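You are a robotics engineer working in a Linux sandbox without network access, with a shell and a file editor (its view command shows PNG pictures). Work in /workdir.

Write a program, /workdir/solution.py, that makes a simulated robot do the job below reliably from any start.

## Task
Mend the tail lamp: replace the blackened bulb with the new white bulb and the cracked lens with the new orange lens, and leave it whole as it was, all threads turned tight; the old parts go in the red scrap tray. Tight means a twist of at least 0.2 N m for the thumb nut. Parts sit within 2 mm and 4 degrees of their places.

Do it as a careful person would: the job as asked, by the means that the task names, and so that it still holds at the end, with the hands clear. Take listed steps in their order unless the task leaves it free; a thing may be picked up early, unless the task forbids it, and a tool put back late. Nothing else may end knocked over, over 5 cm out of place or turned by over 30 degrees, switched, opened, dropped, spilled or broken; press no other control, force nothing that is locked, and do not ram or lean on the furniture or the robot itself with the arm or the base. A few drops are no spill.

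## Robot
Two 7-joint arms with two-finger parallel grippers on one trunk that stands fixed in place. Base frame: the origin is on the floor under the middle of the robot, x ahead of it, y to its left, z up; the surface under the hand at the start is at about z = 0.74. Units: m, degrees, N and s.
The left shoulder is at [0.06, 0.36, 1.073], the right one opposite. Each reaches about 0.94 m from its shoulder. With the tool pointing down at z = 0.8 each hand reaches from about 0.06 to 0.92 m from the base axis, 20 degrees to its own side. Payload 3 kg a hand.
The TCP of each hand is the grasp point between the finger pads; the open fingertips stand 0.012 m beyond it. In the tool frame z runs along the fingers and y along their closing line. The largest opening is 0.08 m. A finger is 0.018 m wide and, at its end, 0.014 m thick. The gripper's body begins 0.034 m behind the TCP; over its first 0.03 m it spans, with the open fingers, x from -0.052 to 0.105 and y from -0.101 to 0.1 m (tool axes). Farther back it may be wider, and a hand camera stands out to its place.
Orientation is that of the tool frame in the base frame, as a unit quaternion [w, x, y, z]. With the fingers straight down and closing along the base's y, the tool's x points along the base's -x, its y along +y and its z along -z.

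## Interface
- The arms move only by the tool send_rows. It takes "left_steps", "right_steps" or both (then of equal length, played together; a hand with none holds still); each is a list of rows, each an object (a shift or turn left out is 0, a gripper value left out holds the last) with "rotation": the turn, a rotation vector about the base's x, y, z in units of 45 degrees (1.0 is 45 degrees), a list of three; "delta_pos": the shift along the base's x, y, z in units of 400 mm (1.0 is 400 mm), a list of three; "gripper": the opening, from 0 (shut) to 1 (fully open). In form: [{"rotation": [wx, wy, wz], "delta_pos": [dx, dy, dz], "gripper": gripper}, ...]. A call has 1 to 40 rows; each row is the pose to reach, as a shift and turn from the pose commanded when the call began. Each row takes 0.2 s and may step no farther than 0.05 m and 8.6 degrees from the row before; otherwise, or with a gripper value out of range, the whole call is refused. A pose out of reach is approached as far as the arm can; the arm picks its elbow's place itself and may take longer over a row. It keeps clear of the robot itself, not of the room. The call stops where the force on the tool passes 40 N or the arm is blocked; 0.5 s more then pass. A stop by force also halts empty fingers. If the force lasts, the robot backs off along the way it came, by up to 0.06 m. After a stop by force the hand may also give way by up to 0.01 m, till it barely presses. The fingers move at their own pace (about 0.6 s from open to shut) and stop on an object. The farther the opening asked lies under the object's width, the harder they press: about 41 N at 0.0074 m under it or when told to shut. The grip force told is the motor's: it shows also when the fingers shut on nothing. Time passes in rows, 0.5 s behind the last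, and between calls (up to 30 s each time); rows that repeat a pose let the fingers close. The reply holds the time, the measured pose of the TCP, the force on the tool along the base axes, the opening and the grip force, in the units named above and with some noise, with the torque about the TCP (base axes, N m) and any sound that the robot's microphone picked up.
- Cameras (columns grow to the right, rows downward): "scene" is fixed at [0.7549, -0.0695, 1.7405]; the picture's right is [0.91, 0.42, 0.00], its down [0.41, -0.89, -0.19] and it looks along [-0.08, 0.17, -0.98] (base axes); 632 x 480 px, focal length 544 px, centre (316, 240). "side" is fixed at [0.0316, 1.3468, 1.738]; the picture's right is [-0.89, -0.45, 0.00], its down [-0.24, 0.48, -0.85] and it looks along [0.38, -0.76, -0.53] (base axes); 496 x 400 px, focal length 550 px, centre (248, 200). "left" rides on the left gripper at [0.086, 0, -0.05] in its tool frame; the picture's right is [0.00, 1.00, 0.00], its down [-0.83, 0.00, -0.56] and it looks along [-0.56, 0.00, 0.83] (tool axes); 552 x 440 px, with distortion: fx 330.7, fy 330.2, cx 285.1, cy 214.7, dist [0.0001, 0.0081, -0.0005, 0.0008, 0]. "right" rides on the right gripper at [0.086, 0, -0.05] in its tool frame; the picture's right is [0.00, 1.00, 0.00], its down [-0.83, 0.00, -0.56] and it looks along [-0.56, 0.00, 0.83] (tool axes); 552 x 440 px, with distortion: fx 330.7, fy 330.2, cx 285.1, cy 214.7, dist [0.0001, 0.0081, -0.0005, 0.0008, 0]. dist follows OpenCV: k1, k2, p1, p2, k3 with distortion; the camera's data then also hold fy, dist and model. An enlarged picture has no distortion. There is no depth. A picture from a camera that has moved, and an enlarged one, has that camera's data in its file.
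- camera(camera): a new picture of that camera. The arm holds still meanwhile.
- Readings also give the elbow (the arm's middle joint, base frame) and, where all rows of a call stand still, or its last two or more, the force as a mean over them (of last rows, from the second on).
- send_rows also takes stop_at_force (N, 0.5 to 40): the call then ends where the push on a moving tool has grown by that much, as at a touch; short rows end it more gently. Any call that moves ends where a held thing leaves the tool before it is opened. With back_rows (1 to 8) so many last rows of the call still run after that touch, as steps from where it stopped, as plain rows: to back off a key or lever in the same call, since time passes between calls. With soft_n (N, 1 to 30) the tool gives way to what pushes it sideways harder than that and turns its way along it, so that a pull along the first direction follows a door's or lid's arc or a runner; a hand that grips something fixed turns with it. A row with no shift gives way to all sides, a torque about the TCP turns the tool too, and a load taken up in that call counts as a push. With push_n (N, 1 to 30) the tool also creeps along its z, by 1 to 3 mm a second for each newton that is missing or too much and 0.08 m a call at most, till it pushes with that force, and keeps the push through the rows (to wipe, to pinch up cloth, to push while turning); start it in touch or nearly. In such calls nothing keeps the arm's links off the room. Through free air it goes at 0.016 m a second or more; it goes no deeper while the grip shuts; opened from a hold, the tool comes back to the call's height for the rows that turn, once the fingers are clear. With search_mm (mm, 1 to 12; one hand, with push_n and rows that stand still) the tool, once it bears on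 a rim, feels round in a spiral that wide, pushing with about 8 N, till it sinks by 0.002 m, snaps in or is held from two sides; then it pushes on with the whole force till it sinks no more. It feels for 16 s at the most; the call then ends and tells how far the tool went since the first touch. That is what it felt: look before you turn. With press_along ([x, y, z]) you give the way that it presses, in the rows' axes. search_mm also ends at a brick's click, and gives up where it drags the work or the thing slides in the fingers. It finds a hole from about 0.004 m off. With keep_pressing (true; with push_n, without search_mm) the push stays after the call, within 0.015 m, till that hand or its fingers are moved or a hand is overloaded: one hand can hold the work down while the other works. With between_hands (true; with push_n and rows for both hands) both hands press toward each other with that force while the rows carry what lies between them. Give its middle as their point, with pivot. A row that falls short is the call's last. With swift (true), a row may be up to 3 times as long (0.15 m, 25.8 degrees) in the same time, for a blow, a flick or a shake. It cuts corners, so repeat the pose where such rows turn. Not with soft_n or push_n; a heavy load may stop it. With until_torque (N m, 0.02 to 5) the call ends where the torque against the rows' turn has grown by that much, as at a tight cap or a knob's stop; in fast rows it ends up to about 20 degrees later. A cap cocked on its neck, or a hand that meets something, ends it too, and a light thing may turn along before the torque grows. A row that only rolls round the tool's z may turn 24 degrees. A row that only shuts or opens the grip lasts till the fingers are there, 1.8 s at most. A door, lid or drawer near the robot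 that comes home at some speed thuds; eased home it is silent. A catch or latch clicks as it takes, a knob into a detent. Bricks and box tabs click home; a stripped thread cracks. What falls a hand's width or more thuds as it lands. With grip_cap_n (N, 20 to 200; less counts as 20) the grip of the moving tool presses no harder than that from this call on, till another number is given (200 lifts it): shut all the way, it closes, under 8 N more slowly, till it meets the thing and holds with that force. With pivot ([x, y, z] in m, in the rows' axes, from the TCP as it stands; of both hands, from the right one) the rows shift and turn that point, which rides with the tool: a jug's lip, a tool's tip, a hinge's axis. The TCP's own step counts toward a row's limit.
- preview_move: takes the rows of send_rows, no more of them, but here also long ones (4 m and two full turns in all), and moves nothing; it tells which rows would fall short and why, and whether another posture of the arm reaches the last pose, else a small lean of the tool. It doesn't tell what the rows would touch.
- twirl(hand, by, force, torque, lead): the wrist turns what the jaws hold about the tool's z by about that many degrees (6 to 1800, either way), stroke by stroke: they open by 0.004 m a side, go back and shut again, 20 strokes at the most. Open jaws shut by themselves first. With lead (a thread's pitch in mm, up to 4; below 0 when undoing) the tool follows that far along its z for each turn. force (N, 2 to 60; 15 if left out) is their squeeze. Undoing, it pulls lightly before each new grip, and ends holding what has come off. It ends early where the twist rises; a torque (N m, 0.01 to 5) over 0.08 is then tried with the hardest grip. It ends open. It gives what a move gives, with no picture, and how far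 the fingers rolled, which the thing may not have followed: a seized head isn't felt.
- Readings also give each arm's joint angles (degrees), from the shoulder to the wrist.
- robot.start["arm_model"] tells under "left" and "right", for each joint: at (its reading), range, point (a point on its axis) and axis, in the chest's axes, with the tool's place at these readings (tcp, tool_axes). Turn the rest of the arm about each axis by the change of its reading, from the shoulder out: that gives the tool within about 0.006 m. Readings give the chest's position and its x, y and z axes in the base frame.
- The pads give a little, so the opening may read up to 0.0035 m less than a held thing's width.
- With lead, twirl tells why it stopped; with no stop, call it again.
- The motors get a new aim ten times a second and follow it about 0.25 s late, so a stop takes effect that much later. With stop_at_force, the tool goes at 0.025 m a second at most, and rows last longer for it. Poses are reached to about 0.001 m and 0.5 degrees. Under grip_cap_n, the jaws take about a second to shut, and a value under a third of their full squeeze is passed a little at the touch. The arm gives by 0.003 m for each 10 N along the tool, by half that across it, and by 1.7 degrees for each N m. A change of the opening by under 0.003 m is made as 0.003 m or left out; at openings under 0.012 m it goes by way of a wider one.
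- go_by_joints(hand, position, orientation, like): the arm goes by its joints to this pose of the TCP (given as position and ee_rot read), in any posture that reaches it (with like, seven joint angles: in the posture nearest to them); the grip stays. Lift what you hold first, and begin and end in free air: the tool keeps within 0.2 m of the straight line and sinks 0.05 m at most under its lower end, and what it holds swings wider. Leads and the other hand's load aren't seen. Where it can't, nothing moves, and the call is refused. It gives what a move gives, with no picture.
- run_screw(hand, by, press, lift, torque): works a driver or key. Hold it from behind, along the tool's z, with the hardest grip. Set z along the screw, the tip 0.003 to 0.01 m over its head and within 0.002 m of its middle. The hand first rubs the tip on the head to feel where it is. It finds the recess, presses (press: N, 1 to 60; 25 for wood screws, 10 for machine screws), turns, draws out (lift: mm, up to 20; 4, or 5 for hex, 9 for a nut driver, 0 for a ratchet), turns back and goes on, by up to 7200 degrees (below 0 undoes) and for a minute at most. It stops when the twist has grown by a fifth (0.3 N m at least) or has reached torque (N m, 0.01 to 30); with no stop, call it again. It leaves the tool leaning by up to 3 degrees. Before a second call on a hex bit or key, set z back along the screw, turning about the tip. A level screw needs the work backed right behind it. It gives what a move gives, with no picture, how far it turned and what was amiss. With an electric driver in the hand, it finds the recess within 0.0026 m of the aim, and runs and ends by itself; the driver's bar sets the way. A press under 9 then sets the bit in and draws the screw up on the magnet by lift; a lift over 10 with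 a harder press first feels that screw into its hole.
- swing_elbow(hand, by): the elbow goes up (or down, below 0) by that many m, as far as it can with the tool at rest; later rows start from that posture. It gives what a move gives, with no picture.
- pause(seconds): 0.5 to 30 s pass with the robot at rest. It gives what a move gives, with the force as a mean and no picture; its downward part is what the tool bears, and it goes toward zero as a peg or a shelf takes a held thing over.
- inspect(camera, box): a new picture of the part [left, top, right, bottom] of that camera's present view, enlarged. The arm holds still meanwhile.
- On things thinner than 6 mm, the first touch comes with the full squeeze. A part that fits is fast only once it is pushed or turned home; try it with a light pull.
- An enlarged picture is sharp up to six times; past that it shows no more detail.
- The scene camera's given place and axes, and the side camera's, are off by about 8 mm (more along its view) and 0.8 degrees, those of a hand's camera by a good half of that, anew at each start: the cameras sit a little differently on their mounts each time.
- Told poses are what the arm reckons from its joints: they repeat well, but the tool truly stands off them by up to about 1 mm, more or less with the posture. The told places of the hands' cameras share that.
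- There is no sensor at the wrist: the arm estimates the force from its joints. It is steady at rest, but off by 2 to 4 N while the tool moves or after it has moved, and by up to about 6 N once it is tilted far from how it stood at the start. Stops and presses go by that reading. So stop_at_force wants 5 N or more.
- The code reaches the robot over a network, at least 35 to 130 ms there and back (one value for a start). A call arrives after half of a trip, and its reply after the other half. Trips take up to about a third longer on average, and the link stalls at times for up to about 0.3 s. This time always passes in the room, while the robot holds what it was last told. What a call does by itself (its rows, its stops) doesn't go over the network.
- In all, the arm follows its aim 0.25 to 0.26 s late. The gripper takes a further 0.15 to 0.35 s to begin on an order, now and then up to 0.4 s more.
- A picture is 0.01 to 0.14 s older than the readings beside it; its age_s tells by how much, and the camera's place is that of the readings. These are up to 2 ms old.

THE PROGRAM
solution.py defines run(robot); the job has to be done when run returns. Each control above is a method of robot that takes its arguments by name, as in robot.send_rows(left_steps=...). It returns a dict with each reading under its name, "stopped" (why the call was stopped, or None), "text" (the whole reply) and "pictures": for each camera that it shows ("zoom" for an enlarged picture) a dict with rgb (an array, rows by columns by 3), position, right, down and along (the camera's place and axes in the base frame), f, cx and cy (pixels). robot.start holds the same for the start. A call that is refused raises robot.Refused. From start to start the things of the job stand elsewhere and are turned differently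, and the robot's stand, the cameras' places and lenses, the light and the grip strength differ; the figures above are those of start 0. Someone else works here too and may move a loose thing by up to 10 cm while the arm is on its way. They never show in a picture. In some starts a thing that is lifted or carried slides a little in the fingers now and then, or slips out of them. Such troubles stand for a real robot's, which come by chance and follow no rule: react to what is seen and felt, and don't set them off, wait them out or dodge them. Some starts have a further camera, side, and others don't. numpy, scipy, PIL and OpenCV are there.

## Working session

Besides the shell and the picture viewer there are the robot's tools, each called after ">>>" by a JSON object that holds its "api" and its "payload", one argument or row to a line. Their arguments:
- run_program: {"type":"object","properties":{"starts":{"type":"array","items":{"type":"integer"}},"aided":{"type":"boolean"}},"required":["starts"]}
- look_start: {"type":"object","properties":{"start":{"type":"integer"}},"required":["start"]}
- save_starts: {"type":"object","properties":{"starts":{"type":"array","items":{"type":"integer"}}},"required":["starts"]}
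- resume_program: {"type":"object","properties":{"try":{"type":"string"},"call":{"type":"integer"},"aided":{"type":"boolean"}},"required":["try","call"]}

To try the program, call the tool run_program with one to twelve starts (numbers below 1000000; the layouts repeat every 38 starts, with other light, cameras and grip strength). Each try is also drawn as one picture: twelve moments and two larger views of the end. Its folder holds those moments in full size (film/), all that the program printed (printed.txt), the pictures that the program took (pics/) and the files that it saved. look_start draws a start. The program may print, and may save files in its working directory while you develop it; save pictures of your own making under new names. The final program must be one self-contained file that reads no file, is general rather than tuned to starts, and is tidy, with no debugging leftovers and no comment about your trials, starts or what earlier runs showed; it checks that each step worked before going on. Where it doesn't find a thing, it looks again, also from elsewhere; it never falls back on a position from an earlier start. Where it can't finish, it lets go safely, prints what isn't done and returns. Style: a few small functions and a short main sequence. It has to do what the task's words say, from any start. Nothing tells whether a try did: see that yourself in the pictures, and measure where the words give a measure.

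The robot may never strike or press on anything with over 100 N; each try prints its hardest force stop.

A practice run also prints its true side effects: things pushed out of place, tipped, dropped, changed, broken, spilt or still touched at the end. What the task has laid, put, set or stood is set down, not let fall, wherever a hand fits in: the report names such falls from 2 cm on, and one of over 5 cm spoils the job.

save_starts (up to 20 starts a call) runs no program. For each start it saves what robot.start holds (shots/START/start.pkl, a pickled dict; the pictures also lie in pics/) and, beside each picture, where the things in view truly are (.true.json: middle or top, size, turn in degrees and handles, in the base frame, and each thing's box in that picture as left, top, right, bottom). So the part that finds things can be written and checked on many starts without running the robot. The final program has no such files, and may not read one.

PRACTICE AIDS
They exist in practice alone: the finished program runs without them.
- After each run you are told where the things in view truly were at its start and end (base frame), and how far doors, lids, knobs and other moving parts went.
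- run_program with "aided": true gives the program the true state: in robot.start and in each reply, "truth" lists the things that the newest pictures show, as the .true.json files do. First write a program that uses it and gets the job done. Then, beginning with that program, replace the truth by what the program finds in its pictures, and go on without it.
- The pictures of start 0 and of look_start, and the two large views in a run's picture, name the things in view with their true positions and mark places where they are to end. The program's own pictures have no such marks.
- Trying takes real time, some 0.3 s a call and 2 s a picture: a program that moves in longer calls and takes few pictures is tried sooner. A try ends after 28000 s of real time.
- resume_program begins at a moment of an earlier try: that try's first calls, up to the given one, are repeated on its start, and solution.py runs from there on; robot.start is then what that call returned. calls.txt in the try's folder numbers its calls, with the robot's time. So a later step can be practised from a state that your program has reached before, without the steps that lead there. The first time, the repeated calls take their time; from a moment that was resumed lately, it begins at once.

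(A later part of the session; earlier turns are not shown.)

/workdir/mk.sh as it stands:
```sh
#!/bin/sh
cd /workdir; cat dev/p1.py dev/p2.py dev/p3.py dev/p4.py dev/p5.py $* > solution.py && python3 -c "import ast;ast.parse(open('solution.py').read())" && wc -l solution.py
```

>>> {"api": "run_program", "payload": {
  "starts": [2303,2297,2300,2306],
  "aided": true
}}

```text
start 2303: the program ran to its end; ended at 1654 s after 856 calls; force stops 0; side effects: none; picture: runs/060_start2303/film.png
truly, at the start (base frame, m): tail lamp body middle [0.784, 0.132, 0.766], turned -63.0 degrees; orange lens middle [0.639, 0.099, 0.76], turned -70.0 degrees; red lens middle [0.784, 0.132, 0.782], turned -63.0 degrees; white lens middle [0.813, 0.076, 0.782], turned -63.0 degrees; chrome bezel middle [0.784, 0.132, 0.773], turned -63.0 degrees; white bulb middle [0.626, 0.236, 0.751], turned 20.0 degrees; thumb nut middle [0.736, 0.226, 0.786], turned -63.0 degrees; thumb nut middle [0.833, 0.037, 0.786], turned -63.0 degrees; cracked lens middle [0.756, 0.187, 0.782], turned -63.0 degrees; red scrap tray inside top [0.77, -0.105, 0.744], turned -90.0 degrees; red scrap tray middle [0.77, -0.105, 0.755], turned -90.0 degrees
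truly, at the end (base frame, m): tail lamp body middle [0.785, 0.133, 0.766], turned -62.0 degrees; orange lens middle [0.756, 0.189, 0.782], turned -99.0 degrees; red lens middle [0.785, 0.134, 0.782], turned -62.0 degrees; white lens middle [0.813, 0.079, 0.782], turned -61.0 degrees; chrome bezel middle [0.784, 0.133, 0.773], turned -63.0 degrees; white bulb middle [0.756, 0.188, 0.768], turned -149.0 degrees; thumb nut middle [0.736, 0.227, 0.786], turned -140.0 degrees; thumb nut middle [0.834, 0.039, 0.786], turned -14.0 degrees; blackened bulb middle [0.757, -0.076, 0.755], turned 113.0 degrees; cracked lens middle [0.774, -0.116, 0.768], turned -82.0 degrees; red scrap tray inside top [0.771, -0.105, 0.744], turned -90.0 degrees
Trying to screw a thumb nut tight: the hand met something on its way to the thumb nut
Trying to screw a thumb nut tight: the hand met something on its way to the thumb nut
Trying to screw a thumb nut tight: the thumb nut slipped out of the fingers
The tail lamp is mended.

start 2297: the program ran to its end; ended at 591 s after 264 calls; force stops 0; side effects: none; picture: runs/060_start2297/film.png
truly, at the start (base frame, m): tail lamp body middle [0.578, 0.017, 0.766], turned -85.0 degrees; orange lens middle [0.834, 0.393, 0.76], turned -29.0 degrees; red lens middle [0.578, 0.017, 0.782], turned -85.0 degrees; white lens middle [0.584, -0.045, 0.782], turned -85.0 degrees; chrome bezel middle [0.578, 0.017, 0.773], turned -85.0 degrees; white bulb middle [0.57, 0.187, 0.751], turned 174.0 degrees; thumb nut middle [0.568, 0.123, 0.786], turned -85.0 degrees; thumb nut middle [0.587, -0.089, 0.786], turned -85.0 degrees; cracked lens middle [0.572, 0.079, 0.782], turned -85.0 degrees; red scrap tray inside top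 [0.761, 0.129, 0.744], turned -134.0 degrees; drilled block middle [0.74, 0.435, 0.749], turned -90.0 degrees; red scrap tray middle [0.761, 0.129, 0.755], turned -134.0 degrees
truly, at the end (base frame, m): tail lamp body middle [0.585, -0.027, 0.766], turned -86.0 degrees; orange lens middle [0.834, 0.393, 0.76], turned -29.0 degrees; red lens middle [0.584, -0.028, 0.782], turned -85.0 degrees; white lens middle [0.589, -0.089, 0.782], turned -87.0 degrees; chrome bezel middle [0.655, 0.042, 0.761], turned -82.0 degrees; white bulb middle [0.518, 0.269, 0.751], turned 154.0 degrees; thumb nut middle [0.57, 0.251, 0.747], turned 13.0 degrees; thumb nut middle [0.725, -0.01, 0.747], turned 77.0 degrees; cracked lens middle [0.58, 0.034, 0.782], turned -85.0 degrees; red scrap tray inside top [0.762, 0.129, 0.744], turned -134.0 degrees; drilled block middle [0.74, 0.435, 0.749], turned -90.0 degrees
Trying to undo a thumb nut: the thumb nut slipped out of the fingers
Trying to take off the bezel: the hand met something on its way to the bezel
Trying to take off the bezel: the hand met something on its way to the bezel
Trying to take off the bezel: the hand met something on its way to the bezel
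Trying to take off the bezel: the hand met something on its way to the bezel
Trying to take off the bezel: the hand met something on its way to the bezel
Trying to take off the bezel: the hand met something on its way to the bezel
Not done: take off the bezel; scrap the cracked lens; loosen the blackened bulb; scrap the blackened bulb; fit the new bulb; fit the new lens; put the bezel back; screw a thumb nut tight; screw a thumb nut tight; put the lamp back

start 2300: the program ran to its end; ended at 693 s after 336 calls; force stops 0; side effects: lamp bulb0 on the floor; picture: runs/060_start2300/film.png
truly, at the start (base frame, m): tail lamp body middle [0.72, 0.082, 0.766], turned -4.0 degrees; orange lens middle [0.782, 0.249, 0.76], turned -168.0 degrees; red lens middle [0.72, 0.082, 0.782], turned -4.0 degrees; white lens middle [0.782, 0.077, 0.782], turned -4.0 degrees; chrome bezel middle [0.72, 0.082, 0.773], turned -4.0 degrees; white bulb middle [0.641, 0.265, 0.751], turned 99.0 degrees; thumb nut middle [0.614, 0.09, 0.786], turned -4.0 degrees; thumb nut middle [0.826, 0.074, 0.786], turned -4.0 degrees; cracked lens middle [0.658, 0.087, 0.782], turned -4.0 degrees; red scrap tray inside top [0.77, -0.155, 0.744], turned -90.0 degrees; red scrap tray middle [0.77, -0.155, 0.755], turned -90.0 degrees
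truly, at the end (base frame, m): tail lamp body middle [0.658, 0.081, 0.766], turned -65.0 degrees; orange lens middle [0.782, 0.249, 0.76], turned -168.0 degrees; red lens middle [0.657, 0.08, 0.782], turned -65.0 degrees; white lens middle [0.683, 0.025, 0.782], turned -65.0 degrees; chrome bezel middle [0.66, 0.416, 0.745], turned 115.0 degrees; white bulb middle [0.113, 0.877, 0.011], turned 23.0 degrees; thumb nut middle [0.615, 0.318, 0.75], turned -159.0 degrees; thumb nut middle [0.704, 0.158, 0.747], turned -145.0 degrees; blackened bulb middle [0.632, 0.137, 0.768], turned -65.0 degrees; cracked lens middle [0.655, 0.087, 0.816], turned -54.0 degrees; red scrap tray inside top [0.77, -0.155, 0.744], turned -90.0 degrees
Trying to scrap the cracked lens: the cracked lens has fallen and isn't to be seen
Trying to scrap the cracked lens: the cracked lens has fallen and isn't to be seen
Trying to scrap the cracked lens: the cracked lens has fallen and isn't to be seen
Trying to scrap the cracked lens: the cracked lens has fallen and isn't to be seen
Trying to scrap the cracked lens: the cracked lens has fallen and isn't to be seen
Trying to scrap the cracked lens: the cracked lens has fallen and isn't to be seen
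Not done: scrap the cracked lens; loosen the blackened bulb; scrap the blackened bulb; fit the new bulb; fit the new lens; put the bezel back; screw a thumb nut tight; screw a thumb nut tight; put the lamp back

start 2306: the program ran to its end; ended at 1660 s after 936 calls; force stops 0; side effects: none; picture: runs/060_start2306/film.png
truly, at the start (base frame, m): tail lamp body middle [0.675, -0.071, 0.766], turned -109.0 degrees; orange lens middle [0.6, 0.294, 0.76], turned -90.0 degrees; red lens middle [0.675, -0.071, 0.782], turned -109.0 degrees; white lens middle [0.655, -0.13, 0.782], turned -109.0 degrees; chrome bezel middle [0.675, -0.071, 0.773], turned -109.0 degrees; white bulb middle [0.499, 0.053, 0.751], turned 67.0 degrees; thumb nut middle [0.71, 0.029, 0.786], turned -109.0 degrees; thumb nut middle [0.64, -0.172, 0.786], turned -109.0 degrees; cracked lens middle [0.695, -0.013, 0.782], turned -109.0 degrees; red scrap tray inside top [0.67, -0.305, 0.744], turned -90.0 degrees; red scrap tray middle [0.67, -0.305, 0.755], turned -90.0 degrees; drilled block middle [0.69, 0.285, 0.749], turned -90.0 degrees; tail lamp leaflet middle [0.965, -0.025, 0.873], turned -99.0 degrees
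truly, at the end (base frame, m): tail lamp body middle [0.674, -0.07, 0.766], turned -109.0 degrees; orange lens middle [0.694, -0.012, 0.782], turned 106.0 degrees; red lens middle [0.674, -0.071, 0.782], turned -108.0 degrees; white lens middle [0.654, -0.129, 0.782], turned -109.0 degrees; chrome bezel middle [0.673, -0.071, 0.773], turned -109.0 degrees; white bulb middle [0.694, -0.012, 0.768], turned 155.0 degrees; thumb nut middle [0.708, 0.03, 0.786], turned -29.0 degrees; thumb nut middle [0.64, -0.171, 0.786], turned 29.0 degrees; blackened bulb middle [0.657, -0.326, 0.755], turned -99.0 degrees; cracked lens middle [0.674, -0.285, 0.764], turned -12.0 degrees; red scrap tray inside top [0.671, -0.305, 0.744], turned -90.0 degrees; red scrap tray middle [0.671, -0.305, 0.755], turned -90.0 degrees; drilled block middle [0.69, 0.285, 0.749], turned -90.0 degrees
Trying to scrap the blackened bulb: the hand doesn't reach the place for the blackened bulb
Trying to screw a thumb nut tight: the thumb nut slipped out of the fingers
The tail lamp is mended.
```

```bash
cd /workdir && ./mk.sh && awk 'length>120' solution.py | wc -l && grep -n "print\|open(\|truth\|_S\b" solution.py; python3 -m pyflakes solution.py 2>/dev/null; rm -rf dev_061; cp -r dev dev_061; cp solution.py clean_v4.py
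```

```text
1599 solution.py
0
1578:            print(f"Trying to {task}: {trouble}")
1599:    print("Not done: " + "; ".join(step[0] for step in steps) if steps else "The tail lamp is mended.")
```

>>> {"api": "run_program", "payload": {
  "starts": [3004,3007,3010,3013,3016,3019,3022,3025,3028,3031,3034,3037]
}}

```text
start 3004: the program ran to its end; ended at 1042 s after 493 calls; force stops 0; side effects: none; picture: runs/061_start3004/film.png
truly, at the start (base frame, m): tail lamp body middle [0.794, 0.091, 0.766], turned -126.0 degrees; orange lens middle [0.601, 0.226, 0.76], turned -26.0 degrees; red lens middle [0.794, 0.091, 0.782], turned -126.0 degrees; white lens middle [0.758, 0.041, 0.782], turned -126.0 degrees; chrome bezel middle [0.794, 0.091, 0.773], turned -126.0 degrees; white bulb middle [0.878, 0.295, 0.751], turned 28.0 degrees; thumb nut middle [0.856, 0.177, 0.786], turned -126.0 degrees; thumb nut middle [0.733, 0.005, 0.786], turned -126.0 degrees; cracked lens middle [0.83, 0.141, 0.782], turned -126.0 degrees; red scrap tray inside top [0.793, -0.136, 0.744], turned 5.0 degrees; red scrap tray middle [0.793, -0.136, 0.755], turned 5.0 degrees; drilled block middle [0.79, 0.335, 0.749], turned -90.0 degrees
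truly, at the end (base frame, m): tail lamp body middle [0.795, 0.09, 0.766], turned -125.0 degrees; orange lens middle [0.83, 0.14, 0.782], turned -35.0 degrees; red lens middle [0.794, 0.09, 0.782], turned -121.0 degrees; white lens middle [0.758, 0.039, 0.782], turned -122.0 degrees; chrome bezel middle [0.794, 0.09, 0.773], turned -125.0 degrees; white bulb middle [0.831, 0.14, 0.768], turned -102.0 degrees; thumb nut middle [0.856, 0.176, 0.786], turned 104.0 degrees; thumb nut middle [0.733, 0.003, 0.786], turned -124.0 degrees; blackened bulb middle [0.749, -0.166, 0.766], turned -175.0 degrees; cracked lens middle [0.792, -0.137, 0.764], turned -84.0 degrees; red scrap tray inside top [0.793, -0.137, 0.744], turned 5.0 degrees
The tail lamp is mended.

start 3007: the program ran to its end; ended at 997 s after 452 calls; force stops 0; side effects: none; picture: runs/061_start3007/film.png
truly, at the start (base frame, m): tail lamp body middle [0.73, 0.115, 0.766], turned -144.0 degrees; orange lens middle [0.628, 0.443, 0.76], turned 79.0 degrees; red lens middle [0.73, 0.115, 0.782], turned -144.0 degrees; white lens middle [0.68, 0.078, 0.782], turned -144.0 degrees; chrome bezel middle [0.73, 0.115, 0.773], turned -144.0 degrees; white bulb middle [0.618, 0.286, 0.751], turned -52.0 degrees; thumb nut middle [0.815, 0.178, 0.786], turned -144.0 degrees; thumb nut middle [0.644, 0.052, 0.786], turned -144.0 degrees; cracked lens middle [0.78, 0.152, 0.782], turned -144.0 degrees; red scrap tray inside top [0.72, -0.155, 0.744], turned -90.0 degrees; red scrap tray middle [0.72, -0.155, 0.755], turned -90.0 degrees; drilled block middle [0.74, 0.435, 0.749], turned -90.0 degrees
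truly, at the end (base frame, m): tail lamp body middle [0.732, 0.113, 0.766], turned -143.0 degrees; orange lens middle [0.781, 0.15, 0.782], turned 50.0 degrees; red lens middle [0.732, 0.113, 0.782], turned -143.0 degrees; white lens middle [0.682, 0.075, 0.782], turned -143.0 degrees; chrome bezel middle [0.731, 0.113, 0.773], turned -143.0 degrees; white bulb middle [0.781, 0.151, 0.768], turned -152.0 degrees; thumb nut middle [0.816, 0.177, 0.786], turned 124.0 degrees; thumb nut middle [0.647, 0.049, 0.786], turned 165.0 degrees; blackened bulb middle [0.729, -0.2, 0.766], turned -69.0 degrees; cracked lens middle [0.721, -0.155, 0.764], turned 1.0 degrees; red scrap tray inside top [0.72, -0.155, 0.744], turned -90.0 degrees; drilled block middle [0.74, 0.435, 0.749], turned -90.0 degrees
The tail lamp is mended.

start 3010: the program ran to its end; ended at 1303 s after 694 calls; force stops 1, the hardest at 79 N; side effects: none; picture: runs/061_start3010/film.png
truly, at the start (base frame, m): tail lamp body middle [0.655, 0.04, 0.766], turned -16.0 degrees; orange lens middle [0.618, 0.246, 0.76], turned 64.0 degrees; red lens middle [0.655, 0.04, 0.782], turned -16.0 degrees; white lens middle [0.715, 0.023, 0.782], turned -16.0 degrees; chrome bezel middle [0.655, 0.04, 0.773], turned -16.0 degrees; white bulb middle [0.544, 0.348, 0.751], turned 145.0 degrees; thumb nut middle [0.554, 0.07, 0.786], turned -16.0 degrees; thumb nut middle [0.757, 0.01, 0.786], turned -16.0 degrees; cracked lens middle [0.596, 0.057, 0.782], turned -16.0 degrees; red scrap tray inside top [0.72, -0.205, 0.744], turned -90.0 degrees; drilled block middle [0.74, 0.385, 0.749], turned -90.0 degrees; red scrap tray middle [0.72, -0.205, 0.755], turned -90.0 degrees
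truly, at the end (base frame, m): tail lamp body middle [0.657, 0.044, 0.766], turned -73.0 degrees; orange lens middle [0.639, 0.104, 0.782], turned 73.0 degrees; red lens middle [0.657, 0.044, 0.782], turned -67.0 degrees; white lens middle [0.675, -0.015, 0.782], turned -64.0 degrees; chrome bezel middle [0.657, 0.044, 0.773], turned -73.0 degrees; white bulb middle [0.639, 0.104, 0.768], turned -29.0 degrees; thumb nut middle [0.626, 0.146, 0.786], turned -6.0 degrees; thumb nut middle [0.669, -0.062, 0.791], turned 96.0 degrees; blackened bulb middle [0.703, -0.251, 0.766], turned -90.0 degrees; cracked lens middle [0.718, -0.189, 0.764], turned -180.0 degrees; red scrap tray inside top [0.72, -0.205, 0.744], turned -90.0 degrees; drilled block middle [0.74, 0.385, 0.749], turned -90.0 degrees
Trying to undo a thumb nut: the thumb nut slipped out of the fingers
Trying to undo a thumb nut: the thumb nut slipped out of the fingers
Trying to fit the new lens: the left hand was stopped: stopped in row 1 (left hand): the force on the tool passed its limit at 79 N (the readings are from after the stop); the commanded pose is now the measured one
Trying to screw a thumb nut tight: the thumb nut isn't to be seen
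Trying to screw a thumb nut tight: the thumb nut isn't to be seen
Trying to screw a thumb nut tight: the thumb nut isn't to be seen
Trying to screw a thumb nut tight: the thumb nut isn't to be seen
Trying to screw a thumb nut tight: the thumb nut isn't to be seen
Trying to screw a thumb nut tight: the thumb nut isn't to be seen
Trying to screw a thumb nut tight: the thumb nut isn't to be seen
Not done: screw a thumb nut tight; put the lamp back

start 3013: the program ran to its end; ended at 1020 s after 484 calls; force stops 0; side effects: none; picture: runs/061_start3013/film.png
truly, at the start (base frame, m): tail lamp body middle [0.631, 0.144, 0.766], turned -141.0 degrees; orange lens middle [0.614, 0.468, 0.76], turned 0.0 degrees; red lens middle [0.631, 0.144, 0.782], turned -141.0 degrees; white lens middle [0.583, 0.105, 0.782], turned -141.0 degrees; chrome bezel middle [0.631, 0.144, 0.773], turned -141.0 degrees; white bulb middle [0.614, 0.307, 0.751], turned -48.0 degrees; thumb nut middle [0.713, 0.211, 0.786], turned -141.0 degrees; thumb nut middle [0.549, 0.077, 0.786], turned -141.0 degrees; cracked lens middle [0.679, 0.183, 0.782], turned -141.0 degrees; red scrap tray inside top [0.72, -0.155, 0.744], turned -90.0 degrees; red scrap tray middle [0.72, -0.155, 0.755], turned -90.0 degrees; drilled block middle [0.74, 0.435, 0.749], turned -90.0 degrees; tail lamp leaflet middle [0.904, 0.269, 0.873], turned -91.0 degrees
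truly, at the end (base frame, m): tail lamp body middle [0.63, 0.144, 0.766], turned -141.0 degrees; orange lens middle [0.678, 0.183, 0.782], turned -45.0 degrees; red lens middle [0.63, 0.144, 0.782], turned -141.0 degrees; white lens middle [0.582, 0.104, 0.782], turned -141.0 degrees; chrome bezel middle [0.63, 0.144, 0.773], turned -141.0 degrees; white bulb middle [0.678, 0.183, 0.768], turned 166.0 degrees; thumb nut middle [0.712, 0.211, 0.786], turned 91.0 degrees; thumb nut middle [0.548, 0.077, 0.786], turned 179.0 degrees; blackened bulb middle [0.705, -0.111, 0.766], turned -90.0 degrees; cracked lens middle [0.721, -0.171, 0.764], turned 1.0 degrees; red scrap tray inside top [0.72, -0.155, 0.744], turned -90.0 degrees; drilled block middle [0.74, 0.435, 0.749], turned -90.0 degrees
The tail lamp is mended.

start 3016: the program ran to its end; ended at 1045 s after 493 calls; force stops 0; side effects: none; picture: runs/061_start3016/film.png
truly, at the start (base frame, m): tail lamp body middle [0.705, 0.01, 0.766], turned -118.0 degrees; orange lens middle [0.658, 0.223, 0.76], turned -112.0 degrees; red lens middle [0.705, 0.01, 0.782], turned -118.0 degrees; white lens middle [0.676, -0.045, 0.782], turned -118.0 degrees; chrome bezel middle [0.705, 0.01, 0.773], turned -118.0 degrees; white bulb middle [0.538, 0.136, 0.751], turned -131.0 degrees; thumb nut middle [0.756, 0.103, 0.786], turned -118.0 degrees; thumb nut middle [0.655, -0.083, 0.786], turned -118.0 degrees; cracked lens middle [0.735, 0.064, 0.782], turned -118.0 degrees; red scrap tray inside top [0.72, -0.255, 0.744], turned -90.0 degrees; drilled block middle [0.74, 0.335, 0.749], turned -90.0 degrees; red scrap tray middle [0.72, -0.255, 0.755], turned -90.0 degrees; tail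 lamp leaflet middle [1.021, 0.18, 0.873], turned -92.0 degrees
truly, at the end (base frame, m): tail lamp body middle [0.704, 0.008, 0.766], turned -118.0 degrees; orange lens middle [0.733, 0.063, 0.782], turned -107.0 degrees; red lens middle [0.704, 0.008, 0.782], turned -118.0 degrees; white lens middle [0.675, -0.046, 0.782], turned -118.0 degrees; chrome bezel middle [0.704, 0.009, 0.773], turned -118.0 degrees; white bulb middle [0.734, 0.063, 0.768], turned -34.0 degrees; thumb nut middle [0.754, 0.101, 0.786], turned 123.0 degrees; thumb nut middle [0.654, -0.085, 0.786], turned -154.0 degrees; blackened bulb middle [0.727, -0.3, 0.766], turned -90.0 degrees; cracked lens middle [0.697, -0.259, 0.764], turned 1.0 degrees; red scrap tray inside top [0.72, -0.255, 0.744], turned -90.0 degrees
The tail lamp is mended.

start 3019: the program ran to its end; ended at 972 s after 460 calls; force stops 0; side effects: none; picture: runs/061_start3019/film.png
truly, at the start (base frame, m): tail lamp body middle [0.578, 0.017, 0.766], turned -85.0 degrees; orange lens middle [0.834, 0.393, 0.76], turned -29.0 degrees; red lens middle [0.578, 0.017, 0.782], turned -85.0 degrees; white lens middle [0.584, -0.045, 0.782], turned -85.0 degrees; chrome bezel middle [0.578, 0.017, 0.773], turned -85.0 degrees; white bulb middle [0.57, 0.187, 0.751], turned 174.0 degrees; thumb nut middle [0.568, 0.123, 0.786], turned -85.0 degrees; thumb nut middle [0.587, -0.089, 0.786], turned -85.0 degrees; cracked lens middle [0.572, 0.079, 0.782], turned -85.0 degrees; red scrap tray inside top [0.761, 0.129, 0.744], turned -134.0 degrees; drilled block middle [0.74, 0.435, 0.749], turned -90.0 degrees
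truly, at the end (base frame, m): tail lamp body middle [0.579, 0.018, 0.766], turned -86.0 degrees; orange lens middle [0.574, 0.079, 0.782], turned 30.0 degrees; red lens middle [0.578, 0.017, 0.782], turned -86.0 degrees; white lens middle [0.583, -0.045, 0.782], turned -86.0 degrees; chrome bezel middle [0.578, 0.017, 0.773], turned -86.0 degrees; white bulb middle [0.574, 0.079, 0.768], turned -61.0 degrees; thumb nut middle [0.571, 0.123, 0.786], turned -167.0 degrees; thumb nut middle [0.587, -0.088, 0.786], turned -140.0 degrees; blackened bulb middle [0.735, 0.113, 0.766], turned 47.0 degrees; cracked lens middle [0.788, 0.155, 0.764], turned 45.0 degrees; red scrap tray inside top [0.761, 0.129, 0.744], turned -134.0 degrees; drilled block middle [0.74, 0.435, 0.749], turned -90.0 degrees
The tail lamp is mended.

start 3022: the program ran to its end; ended at 1065 s after 488 calls; force stops 0; side effects: none; picture: runs/061_start3022/film.png
truly, at the start (base frame, m): tail lamp body middle [0.72, 0.082, 0.766], turned -4.0 degrees; orange lens middle [0.782, 0.249, 0.76], turned -168.0 degrees; red lens middle [0.72, 0.082, 0.782], turned -4.0 degrees; white lens middle [0.782, 0.077, 0.782], turned -4.0 degrees; chrome bezel middle [0.72, 0.082, 0.773], turned -4.0 degrees; white bulb middle [0.641, 0.265, 0.751], turned 99.0 degrees; thumb nut middle [0.614, 0.09, 0.786], turned -4.0 degrees; thumb nut middle [0.826, 0.074, 0.786], turned -4.0 degrees; cracked lens middle [0.658, 0.087, 0.782], turned -4.0 degrees; red scrap tray inside top [0.77, -0.155, 0.744], turned -90.0 degrees; red scrap tray middle [0.77, -0.155, 0.755], turned -90.0 degrees
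truly, at the end (base frame, m): tail lamp body middle [0.718, 0.084, 0.766], turned -5.0 degrees; orange lens middle [0.658, 0.09, 0.782], turned -106.0 degrees; red lens middle [0.719, 0.084, 0.782], turned -5.0 degrees; white lens middle [0.781, 0.079, 0.782], turned -5.0 degrees; chrome bezel middle [0.719, 0.083, 0.773], turned -5.0 degrees; white bulb middle [0.656, 0.09, 0.768], turned 10.0 degrees; thumb nut middle [0.613, 0.094, 0.786], turned 78.0 degrees; thumb nut middle [0.824, 0.075, 0.786], turned 108.0 degrees; blackened bulb middle [0.761, -0.111, 0.766], turned -90.0 degrees; cracked lens middle [0.769, -0.17, 0.764], turned 0.0 degrees; red scrap tray inside top [0.77, -0.155, 0.744], turned -90.0 degrees
The tail lamp is mended.

start 3025: the program ran to its end; ended at 1141 s after 535 calls; force stops 0; side effects: none; picture: runs/061_start3025/film.png
truly, at the start (base frame, m): tail lamp body middle [0.784, 0.132, 0.766], turned -63.0 degrees; orange lens middle [0.639, 0.099, 0.76], turned -70.0 degrees; red lens middle [0.784, 0.132, 0.782], turned -63.0 degrees; white lens middle [0.813, 0.076, 0.782], turned -63.0 degrees; chrome bezel middle [0.784, 0.132, 0.773], turned -63.0 degrees; white bulb middle [0.626, 0.236, 0.751], turned 20.0 degrees; thumb nut middle [0.736, 0.226, 0.786], turned -63.0 degrees; thumb nut middle [0.833, 0.037, 0.786], turned -63.0 degrees; cracked lens middle [0.756, 0.187, 0.782], turned -63.0 degrees; red scrap tray inside top [0.77, -0.105, 0.744], turned -90.0 degrees; red scrap tray middle [0.77, -0.105, 0.755], turned -90.0 degrees
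truly, at the end (base frame, m): tail lamp body middle [0.784, 0.133, 0.766], turned -63.0 degrees; orange lens middle [0.756, 0.188, 0.782], turned -118.0 degrees; red lens middle [0.784, 0.132, 0.782], turned -69.0 degrees; white lens middle [0.813, 0.077, 0.782], turned -65.0 degrees; chrome bezel middle [0.784, 0.132, 0.773], turned -63.0 degrees; white bulb middle [0.756, 0.188, 0.768], turned -117.0 degrees; thumb nut middle [0.736, 0.227, 0.786], turned 178.0 degrees; thumb nut middle [0.833, 0.039, 0.786], turned 89.0 degrees; blackened bulb middle [0.752, -0.062, 0.766], turned -91.0 degrees; cracked lens middle [0.772, -0.12, 0.764], turned 1.0 degrees; red scrap tray inside top [0.77, -0.105, 0.744], turned -90.0 degrees
The tail lamp is mended.

start 3028: the program ran to its end; ended at 1029 s after 497 calls; force stops 0; side effects: none; picture: runs/061_start3028/film.png
truly, at the start (base frame, m): tail lamp body middle [0.675, -0.071, 0.766], turned -109.0 degrees; orange lens middle [0.6, 0.294, 0.76], turned -90.0 degrees; red lens middle [0.675, -0.071, 0.782], turned -109.0 degrees; white lens middle [0.655, -0.13, 0.782], turned -109.0 degrees; chrome bezel middle [0.675, -0.071, 0.773], turned -109.0 degrees; white bulb middle [0.499, 0.053, 0.751], turned 67.0 degrees; thumb nut middle [0.71, 0.029, 0.786], turned -109.0 degrees; thumb nut middle [0.64, -0.172, 0.786], turned -109.0 degrees; cracked lens middle [0.695, -0.013, 0.782], turned -109.0 degrees; red scrap tray inside top [0.67, -0.305, 0.744], turned -90.0 degrees; red scrap tray middle [0.67, -0.305, 0.755], turned -90.0 degrees; drilled block middle [0.69, 0.285, 0.749], turned -90.0 degrees
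truly, at the end (base frame, m): tail lamp body middle [0.674, -0.07, 0.766], turned -109.0 degrees; orange lens middle [0.694, -0.011, 0.782], turned -75.0 degrees; red lens middle [0.674, -0.07, 0.782], turned -106.0 degrees; white lens middle [0.653, -0.129, 0.782], turned -108.0 degrees; chrome bezel middle [0.673, -0.07, 0.773], turned -109.0 degrees; white bulb middle [0.694, -0.011, 0.768], turned -27.0 degrees; thumb nut middle [0.708, 0.03, 0.786], turned 110.0 degrees; thumb nut middle [0.639, -0.17, 0.786], turned -120.0 degrees; blackened bulb middle [0.685, -0.35, 0.766], turned -90.0 degrees; cracked lens middle [0.668, -0.287, 0.764], turned 0.0 degrees; red scrap tray inside top [0.67, -0.305, 0.744], turned -90.0 degrees; red scrap tray middle [0.67, -0.305, 0.755], turned -90.0 degrees; drilled block middle [0.69, 0.285, 0.749], turned -90.0 degrees
The tail lamp is mended.

start 3031: the program ran to its end; ended at 1140 s after 533 calls; force stops 0; side effects: none; picture: runs/061_start3031/film.png
truly, at the start (base frame, m): tail lamp body middle [0.616, 0.218, 0.766], turned -104.0 degrees; orange lens middle [0.81, 0.238, 0.76], turned 105.0 degrees; red lens middle [0.616, 0.218, 0.782], turned -104.0 degrees; white lens middle [0.601, 0.158, 0.782], turned -104.0 degrees; chrome bezel middle [0.616, 0.218, 0.773], turned -104.0 degrees; white bulb middle [0.739, 0.326, 0.751], turned 158.0 degrees; thumb nut middle [0.641, 0.321, 0.786], turned -104.0 degrees; thumb nut middle [0.591, 0.115, 0.786], turned -104.0 degrees; cracked lens middle [0.63, 0.278, 0.782], turned -104.0 degrees; red scrap tray inside top [0.72, -0.105, 0.744], turned -90.0 degrees; red scrap tray middle [0.72, -0.105, 0.755], turned -90.0 degrees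; drilled block middle [0.74, 0.485, 0.749], turned -90.0 degrees
truly, at the end (base frame, m): tail lamp body middle [0.615, 0.215, 0.766], turned -104.0 degrees; orange lens middle [0.629, 0.275, 0.782], turned 96.0 degrees; red lens middle [0.615, 0.215, 0.782], turned -104.0 degrees; white lens middle [0.6, 0.155, 0.782], turned -105.0 degrees; chrome bezel middle [0.614, 0.216, 0.773], turned -104.0 degrees; white bulb middle [0.629, 0.276, 0.768], turned -124.0 degrees; thumb nut middle [0.64, 0.318, 0.786], turned 62.0 degrees; thumb nut middle [0.59, 0.112, 0.786], turned 117.0 degrees; blackened bulb middle [0.705, -0.06, 0.766], turned -91.0 degrees; cracked lens middle [0.72, -0.12, 0.764], turned -1.0 degrees; red scrap tray inside top [0.72, -0.105, 0.744], turned -90.0 degrees
Trying to undo a thumb nut: the thumb nut slipped out of the fingers
The tail lamp is mended.

start 3034: the program ran to its end; ended at 1055 s after 458 calls; force stops 0; side effects: none; picture: runs/061_start3034/film.png
truly, at the start (base frame, m): tail lamp body middle [0.605, 0.054, 0.766], turned -77.0 degrees; orange lens middle [0.54, 0.247, 0.76], turned 13.0 degrees; red lens middle [0.605, 0.054, 0.782], turned -77.0 degrees; white lens middle [0.619, -0.006, 0.782], turned -77.0 degrees; chrome bezel middle [0.605, 0.054, 0.773], turned -77.0 degrees; white bulb middle [0.78, 0.257, 0.751], turned 3.0 degrees; thumb nut middle [0.581, 0.157, 0.786], turned -77.0 degrees; thumb nut middle [0.629, -0.049, 0.786], turned -77.0 degrees; cracked lens middle [0.591, 0.114, 0.782], turned -77.0 degrees; red scrap tray inside top [0.67, -0.205, 0.744], turned -90.0 degrees; red scrap tray middle [0.67, -0.205, 0.755], turned -90.0 degrees; drilled block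 middle [0.69, 0.385, 0.749], turned -90.0 degrees; tail lamp leaflet middle [0.938, 0.082, 0.873], turned -96.0 degrees
truly, at the end (base frame, m): tail lamp body middle [0.604, 0.052, 0.766], turned -77.0 degrees; orange lens middle [0.59, 0.112, 0.782], turned 7.0 degrees; red lens middle [0.604, 0.051, 0.782], turned -80.0 degrees; white lens middle [0.618, -0.009, 0.782], turned -80.0 degrees; chrome bezel middle [0.604, 0.051, 0.773], turned -77.0 degrees; white bulb middle [0.59, 0.112, 0.768], turned -160.0 degrees; thumb nut middle [0.58, 0.155, 0.786], turned 151.0 degrees; thumb nut middle [0.628, -0.052, 0.786], turned -171.0 degrees; blackened bulb middle [0.678, -0.16, 0.766], turned -89.0 degrees; cracked lens middle [0.67, -0.22, 0.764], turned 0.0 degrees; red scrap tray inside top [0.67, -0.205, 0.744], turned -90.0 degrees; drilled block middle [0.69, 0.385, 0.749], turned -90.0 degrees
The tail lamp is mended.

start 3037: the program ran to its end; ended at 1143 s after 553 calls; force stops 0; side effects: none; picture: runs/061_start3037/film.png
truly, at the start (base frame, m): tail lamp body middle [0.572, 0.026, 0.766], turned -100.0 degrees; orange lens middle [0.706, 0.149, 0.76], turned 154.0 degrees; red lens middle [0.572, 0.026, 0.782], turned -100.0 degrees; white lens middle [0.562, -0.035, 0.782], turned -100.0 degrees; chrome bezel middle [0.572, 0.026, 0.773], turned -100.0 degrees; white bulb middle [0.546, 0.255, 0.751], turned 110.0 degrees; thumb nut middle [0.591, 0.13, 0.786], turned -100.0 degrees; thumb nut middle [0.554, -0.078, 0.786], turned -100.0 degrees; cracked lens middle [0.583, 0.087, 0.782], turned -100.0 degrees; red scrap tray inside top [0.67, -0.255, 0.744], turned -90.0 degrees; red scrap tray middle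 [0.67, -0.255, 0.755], turned -90.0 degrees; drilled block middle [0.69, 0.335, 0.749], turned -90.0 degrees
truly, at the end (base frame, m): tail lamp body middle [0.571, 0.03, 0.766], turned -101.0 degrees; orange lens middle [0.581, 0.091, 0.782], turned -176.0 degrees; red lens middle [0.57, 0.03, 0.782], turned -101.0 degrees; white lens middle [0.559, -0.031, 0.782], turned -101.0 degrees; chrome bezel middle [0.57, 0.03, 0.773], turned -101.0 degrees; white bulb middle [0.582, 0.091, 0.768], turned -57.0 degrees; thumb nut middle [0.59, 0.134, 0.786], turned 23.0 degrees; thumb nut middle [0.551, -0.074, 0.786], turned -141.0 degrees; blackened bulb middle [0.677, -0.301, 0.766], turned -90.0 degrees; cracked lens middle [0.671, -0.24, 0.764], turned 0.0 degrees; red scrap tray inside top [0.67, -0.255, 0.744], turned -90.0 degrees; drilled block middle [0.69, 0.335, 0.749], turned -90.0 degrees; red scrap tray middle [0.67, -0.255, 0.755], turned -90.0 degrees
Trying to undo a thumb nut: the thumb nut slipped out of the fingers
Trying to undo a thumb nut: the thumb nut slipped out of the fingers
Trying to screw a thumb nut tight: the thumb nut slipped out of the fingers
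Trying to screw a thumb nut tight: the thumb nut slipped out of the fingers
The tail lamp is mended.
```

```bash
cd /workdir/runs/061_start3010 && ls; cat printed.txt; grep -n "stopped\|left the" calls.txt | cut -c1-260 | head -40; ls pics | wc -l
```

```text
calls.txt
film
film.png
pics
printed.txt
solution.py
Trying to undo a thumb nut: the thumb nut slipped out of the fingers
Trying to undo a thumb nut: the thumb nut slipped out of the fingers
Trying to fit the new lens: the left hand was stopped: stopped in row 1 (left hand): the force on the tool passed its limit at 79 N (the readings are from after the stop); the commanded pose is now the measured one
Trying to screw a thumb nut tight: the thumb nut isn't to be seen
Trying to screw a thumb nut tight: the thumb nut isn't to be seen
Trying to screw a thumb nut tight: the thumb nut isn't to be seen
Trying to screw a thumb nut tight: the thumb nut isn't to be seen
Trying to screw a thumb nut tight: the thumb nut isn't to be seen
Trying to screw a thumb nut tight: the thumb nut isn't to be seen
Trying to screw a thumb nut tight: the thumb nut isn't to be seen
Not done: screw a thumb nut tight; put the lamp back
316
```

View /workdir/runs/061_start3010/film.png

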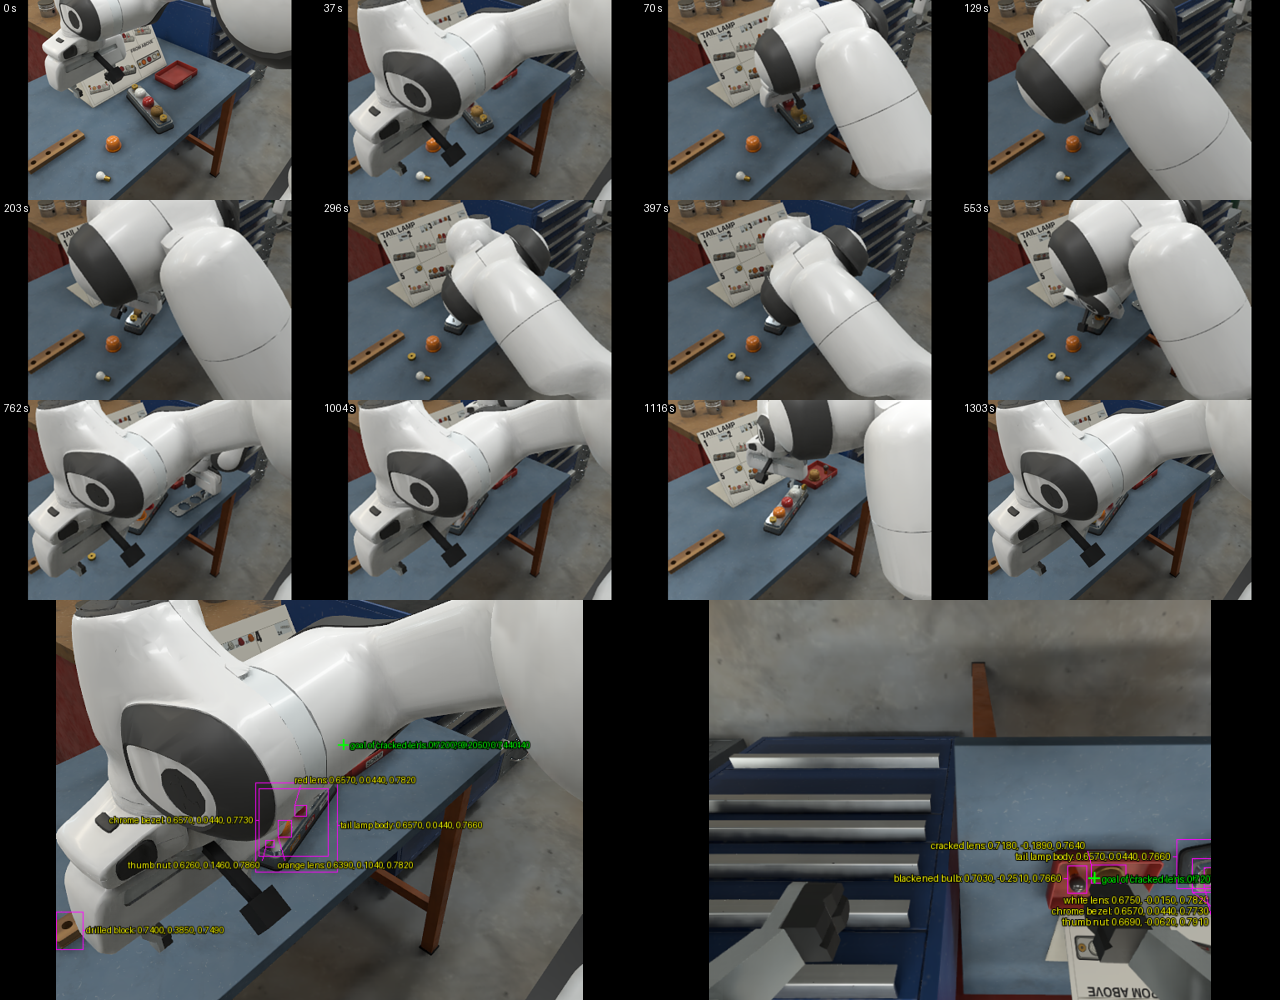

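```bash
cd /workdir/runs/061_start3010 && head -5 calls.txt | cut -c1-300; wc -l calls.txt; sed -n 380,470p calls.txt | cut -c1-170; ls pics | head -5; cat ../../tmp/mont.py
```

```text
1 1.0 s send_rows
2 2.5 s send_rows
3 4.3 s send_rows
4 4.4 s camera
5 6.2 s send_rows
694 calls.txt
380 761.8 s send_rows
381 763.4 s send_rows
382 766.3 s send_rows
383 771.1 s send_rows
384 771.1 s camera
385 772.0 s send_rows
386 774.4 s send_rows
387 775.2 s send_rows
388 776.9 s send_rows
389 777.7 s send_rows
390 779.5 s send_rows
391 779.5 s camera
392 780.8 s send_rows
393 781.5 s send_rows
394 782.3 s send_rows
395 783.5 s send_rows
396 785.0 s send_rows
397 790.0 s send_rows
398 795.0 s send_rows
399 799.9 s send_rows
400 804.9 s send_rows
401 808.1 s send_rows
402 809.1 s send_rows
403 810.1 s send_rows
404 811.5 s send_rows
405 811.5 s camera
406 814.0 s send_rows
407 814.1 s camera
408 815.4 s send_rows
409 816.1 s send_rows
410 816.9 s send_rows
411 819.4 s send_rows
412 820.2 s send_rows
413 822.1 s send_rows
414 822.9 s send_rows
415 825.1 s send_rows
416 825.2 s camera
417 826.2 s send_rows
418 827.5 s send_rows
419 828.2 s send_rows
420 829.0 s send_rows
421 829.8 s send_rows
422 831.4 s send_rows
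423 835.5 s send_rows
424 837.0 s send_rows
425 838.7 s send_rows
426 839.5 s send_rows
427 840.3 s send_rows
428 852.8 s send_rows
429 865.6 s send_rows
430 878.0 s send_rows
431 891.1 s send_rows
432 903.5 s send_rows
433 916.1 s send_rows
434 916.8 s send_rows
435 917.6 s send_rows
436 918.4 s send_rows
437 919.5 s send_rows
438 923.7 s send_rows
439 924.9 s send_rows
440 927.7 s send_rows
441 928.5 s send_rows
442 929.2 s send_rows
443 930.4 s send_rows
444 934.2 s send_rows
445 935.3 s send_rows
446 938.1 s send_rows
447 938.9 s send_rows
448 939.7 s send_rows
449 940.8 s send_rows
450 944.0 s send_rows
451 945.2 s send_rows
452 947.0 s send_rows
453 947.8 s send_rows
454 948.5 s send_rows
455 949.7 s send_rows
456 950.6 s send_rows
457 951.8 s send_rows
458 952.5 s send_rows
459 953.3 s send_rows
460 954.5 s send_rows
461 955.5 s send_rows
462 957.0 s send_rows
463 958.5 s send_rows
464 959.3 s send_rows
465 960.1 s send_rows
466 961.0 s send_rows
467 963.4 s send_rows
468 964.3 s send_rows
469 965.1 s send_rows
470 965.9 s send_rows
000_left.json
000_left.png
000_right.json
000_right.png
000_scene.json
import sys,cv2,numpy as np,glob
def mont(files,out,cols=3,w=None):
    ims=[cv2.imread(f) for f in files]
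    h0,w0=ims[0].shape[:2]
    w=w or w0; h=int(h0*w/w0)
    o=[]
    for f,im in zip(files,ims):
        im=cv2.resize(im,(w,h),interpolation=cv2.INTER_AREA)
        cv2.putText(im,f.split('/')[-1][:-4],(3,14),0,0.5,(0,255,255),1)
        o.append(im)
    while len(o)%cols: o.append(o[0]*0)
    cv2.imwrite(out,np.vstack([np.hstack(o[i:i+cols]) for i in range(0,len(o),cols)]))
if __name__=='__main__':
    mont(sys.argv[3:],'/workdir/tmp/m.png',int(sys.argv[1]),int(sys.argv[2]))
```

```bash
cd /workdir/runs/061_start3010 && ls pics/*.png | sed 's/pics\///' | tr '\n' ' '; grep -n camera calls.txt | awk '{print $1,$2}' | tr '\n' ';' | cut -c1-2600
```

```text
000_left.png 000_right.png 000_scene.png 000_side.png 004_left.png 007_left.png 009_left.png 014_right.png 017_right.png 019_right.png 022_right.png 024_right.png 027_right.png 035_left.png 037_left.png 040_left.png 042_left.png 046_left.png 048_left.png 059_left.png 061_left.png 063_left.png 103_left.png 105_left.png 107_left.png 141_left.png 143_left.png 176_left.png 178_left.png 183_right.png 185_right.png 189_left.png 191_left.png 193_left.png 198_right.png 200_right.png 205_left.png 207_left.png 209_left.png 212_left.png 214_left.png 232_right.png 234_right.png 236_right.png 252_right.png 256_left.png 258_left.png 287_right.png 290_right.png 292_right.png 304_right.png 310_left.png 312_left.png 325_left.png 335_left.png 355_left.png 357_left.png 369_left.png 371_left.png 373_left.png 375_left.png 377_left.png 379_left.png 387_left.png 408_left.png 412_right.png 428_left.png 435_left.png 450_left.png 452_left.png 461_left.png 523_left.png 525_left.png 527_left.png 529_left.png 531_left.png 533_left.png 535_left.png 539_right.png 541_right.png 543_right.png 546_right.png 551_left.png 553_left.png 557_left.png 559_left.png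 561_left.png 563_left.png 565_left.png 567_left.png 569_left.png 573_right.png 575_right.png 577_right.png 579_right.png 584_left.png 587_left.png 591_left.png 593_left.png 595_left.png 597_left.png 599_left.png 601_left.png 603_left.png 607_right.png 609_right.png 613_left.png 615_left.png 617_left.png 619_left.png 624_left.png 626_left.png 628_left.png 630_left.png 632_left.png 634_left.png 636_left.png 640_right.png 642_right.png 644_right.png 646_right.png 653_left.png 655_left.png 657_left.png 659_left.png 662_left.png 664_left.png 666_left.png 670_right.png 672_right.png 674_right.png 676_right.png 681_left.png 683_left.png 687_left.png 689_left.png 691_left.png 693_left.png 695_left.png 697_left.png 699_left.png 703_right.png 706_right.png 708_right.png 710_right.png 714_left.png 716_left.png 720_left.png 722_left.png 724_left.png 726_left.png 728_left.png 730_left.png 732_left.png 736_right.png 738_right.png 740_right.png 742_right.png 4:4 4.4;6:6 6.3;8:8 8.8;12:12 15.4;14:14 18.1;16:16 22.4;18:18 25.2;20:20 28.1;22:22 31.0;28:28 44.8;30:30 47.7;32:32 50.5;34:34 53.4;37:37 65.1;39:39 66.6;48:48 78.8;50:50 79.7;52:52 81.2;81:81 206.1;83:83 209.6;85:85 211.9;114:114 284.8;116:116 287.0;144:144 412.1;146:146 415.6;150:150 424.6;152:152 427.4;156:156 434.1;158:158 436.7;160:160 439.9;164:164 447.5;166:166 450.1;171:171 456.8;173:173 460.6;175:175 465.6;177:177 468.7;179:179 470.4;196:196 498.4;198:198 501.7;200:200 503.4;215:215 525.0;219:219 531.9;221:221 534.0;249:249 580.7;251:251 584.0;253:253 586.1;265:265 606.3;270:270 616.7;272:272 620.8;285:285 644.5;294:294 656.6;314:314 678.7;316:316 680.9;327:327 694.3;329:329 698.6;331:331 700.1;333:333 703.0;335:335 705.2;337:337 706.8;345:345 716.3;365:365 740.1;369:369 747.2;384:384 771.1;391:391 779.5;405:405 811.5;407:407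 814.1;416:416 825.2;475:475 971.7;477:477 974.6;479:479 977.9;481:481 980.8;483:483 983.9;485:485 985.8;487:487 988.2;491:491 994.9;493:493 997.6;495:495 1001.4;497:497 1004.3;502:502 1013.6;504:504 1016.6;508:508 1020.0;510:510 1022.8;512:512 1026.2;514:514 1029.1;516:516 1032.2;518:518 1034.1;520:520 1036.6;524:524 1043.4;526:526 1046.8;528:528 1050.8;530:530 1054.5;534:534 1063.0;537:537 1068.1;541:541 1071.5;543:543 1074.9;545:545 1078.2;547:547 1081.3;549:549 1084.4;551:551 1086.3;553:553 1088.8;557:557 1095.2;559:559 1097.9;563:563 1103.7;565:565 1106.7;567:567 1110.2;569:569 1113.2;573:573 1116.5;575:575 1119.3;577:577 1122.6;579:579 1125.5;581:581 1128.6;583:583 1130.5;585:585 1133.0;589:589 1140.6;591:591 1143.3;593:593 1146.9;595:595 1149.8;602:602 1161.7;604:604 1165.4;606:606 1168.7;608:608 1171.6;610:610 1175.5;612:612 1177.5;614:614 1180.1;618:618 1188.3;620:620 1191.0;622:622 1194.2;624:624 1197.9;629:629 1207.1;631:631 1210.0;635:635 1213.4;637:637 1216.2;639:639 1219.5;641:641 1222.5;643:643 1225.6;645:645 1227.5;647:647 1230.0;651:651 1236.4;653:653 1239.1;655:655 1242.8;657:657 1245.7;661:661 1253.6;663:663 1256.5;667:667 1259.9;669:669 1263.4;671:671 1266.8;673:673 1269.7;675:675 1272.8;677:677 1274.7;679:679 1277.2;683:683 1285.0;685:685 1287.6;687:687 1291.3;689:689 1294.3;
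```

```bash
cd /workdir/runs/061_start3010/pics && python3 ../../../tmp/mont.py 4 400 061_left.png 063_left.png 103_left.png 105_left.png 107_left.png 141_left.png 143_left.png 176_left.png 178_left.png 183_right.png 185_right.png 189_left.png 191_left.png 193_left.png 205_left.png 209_left.png
```

```text
(no output)
```

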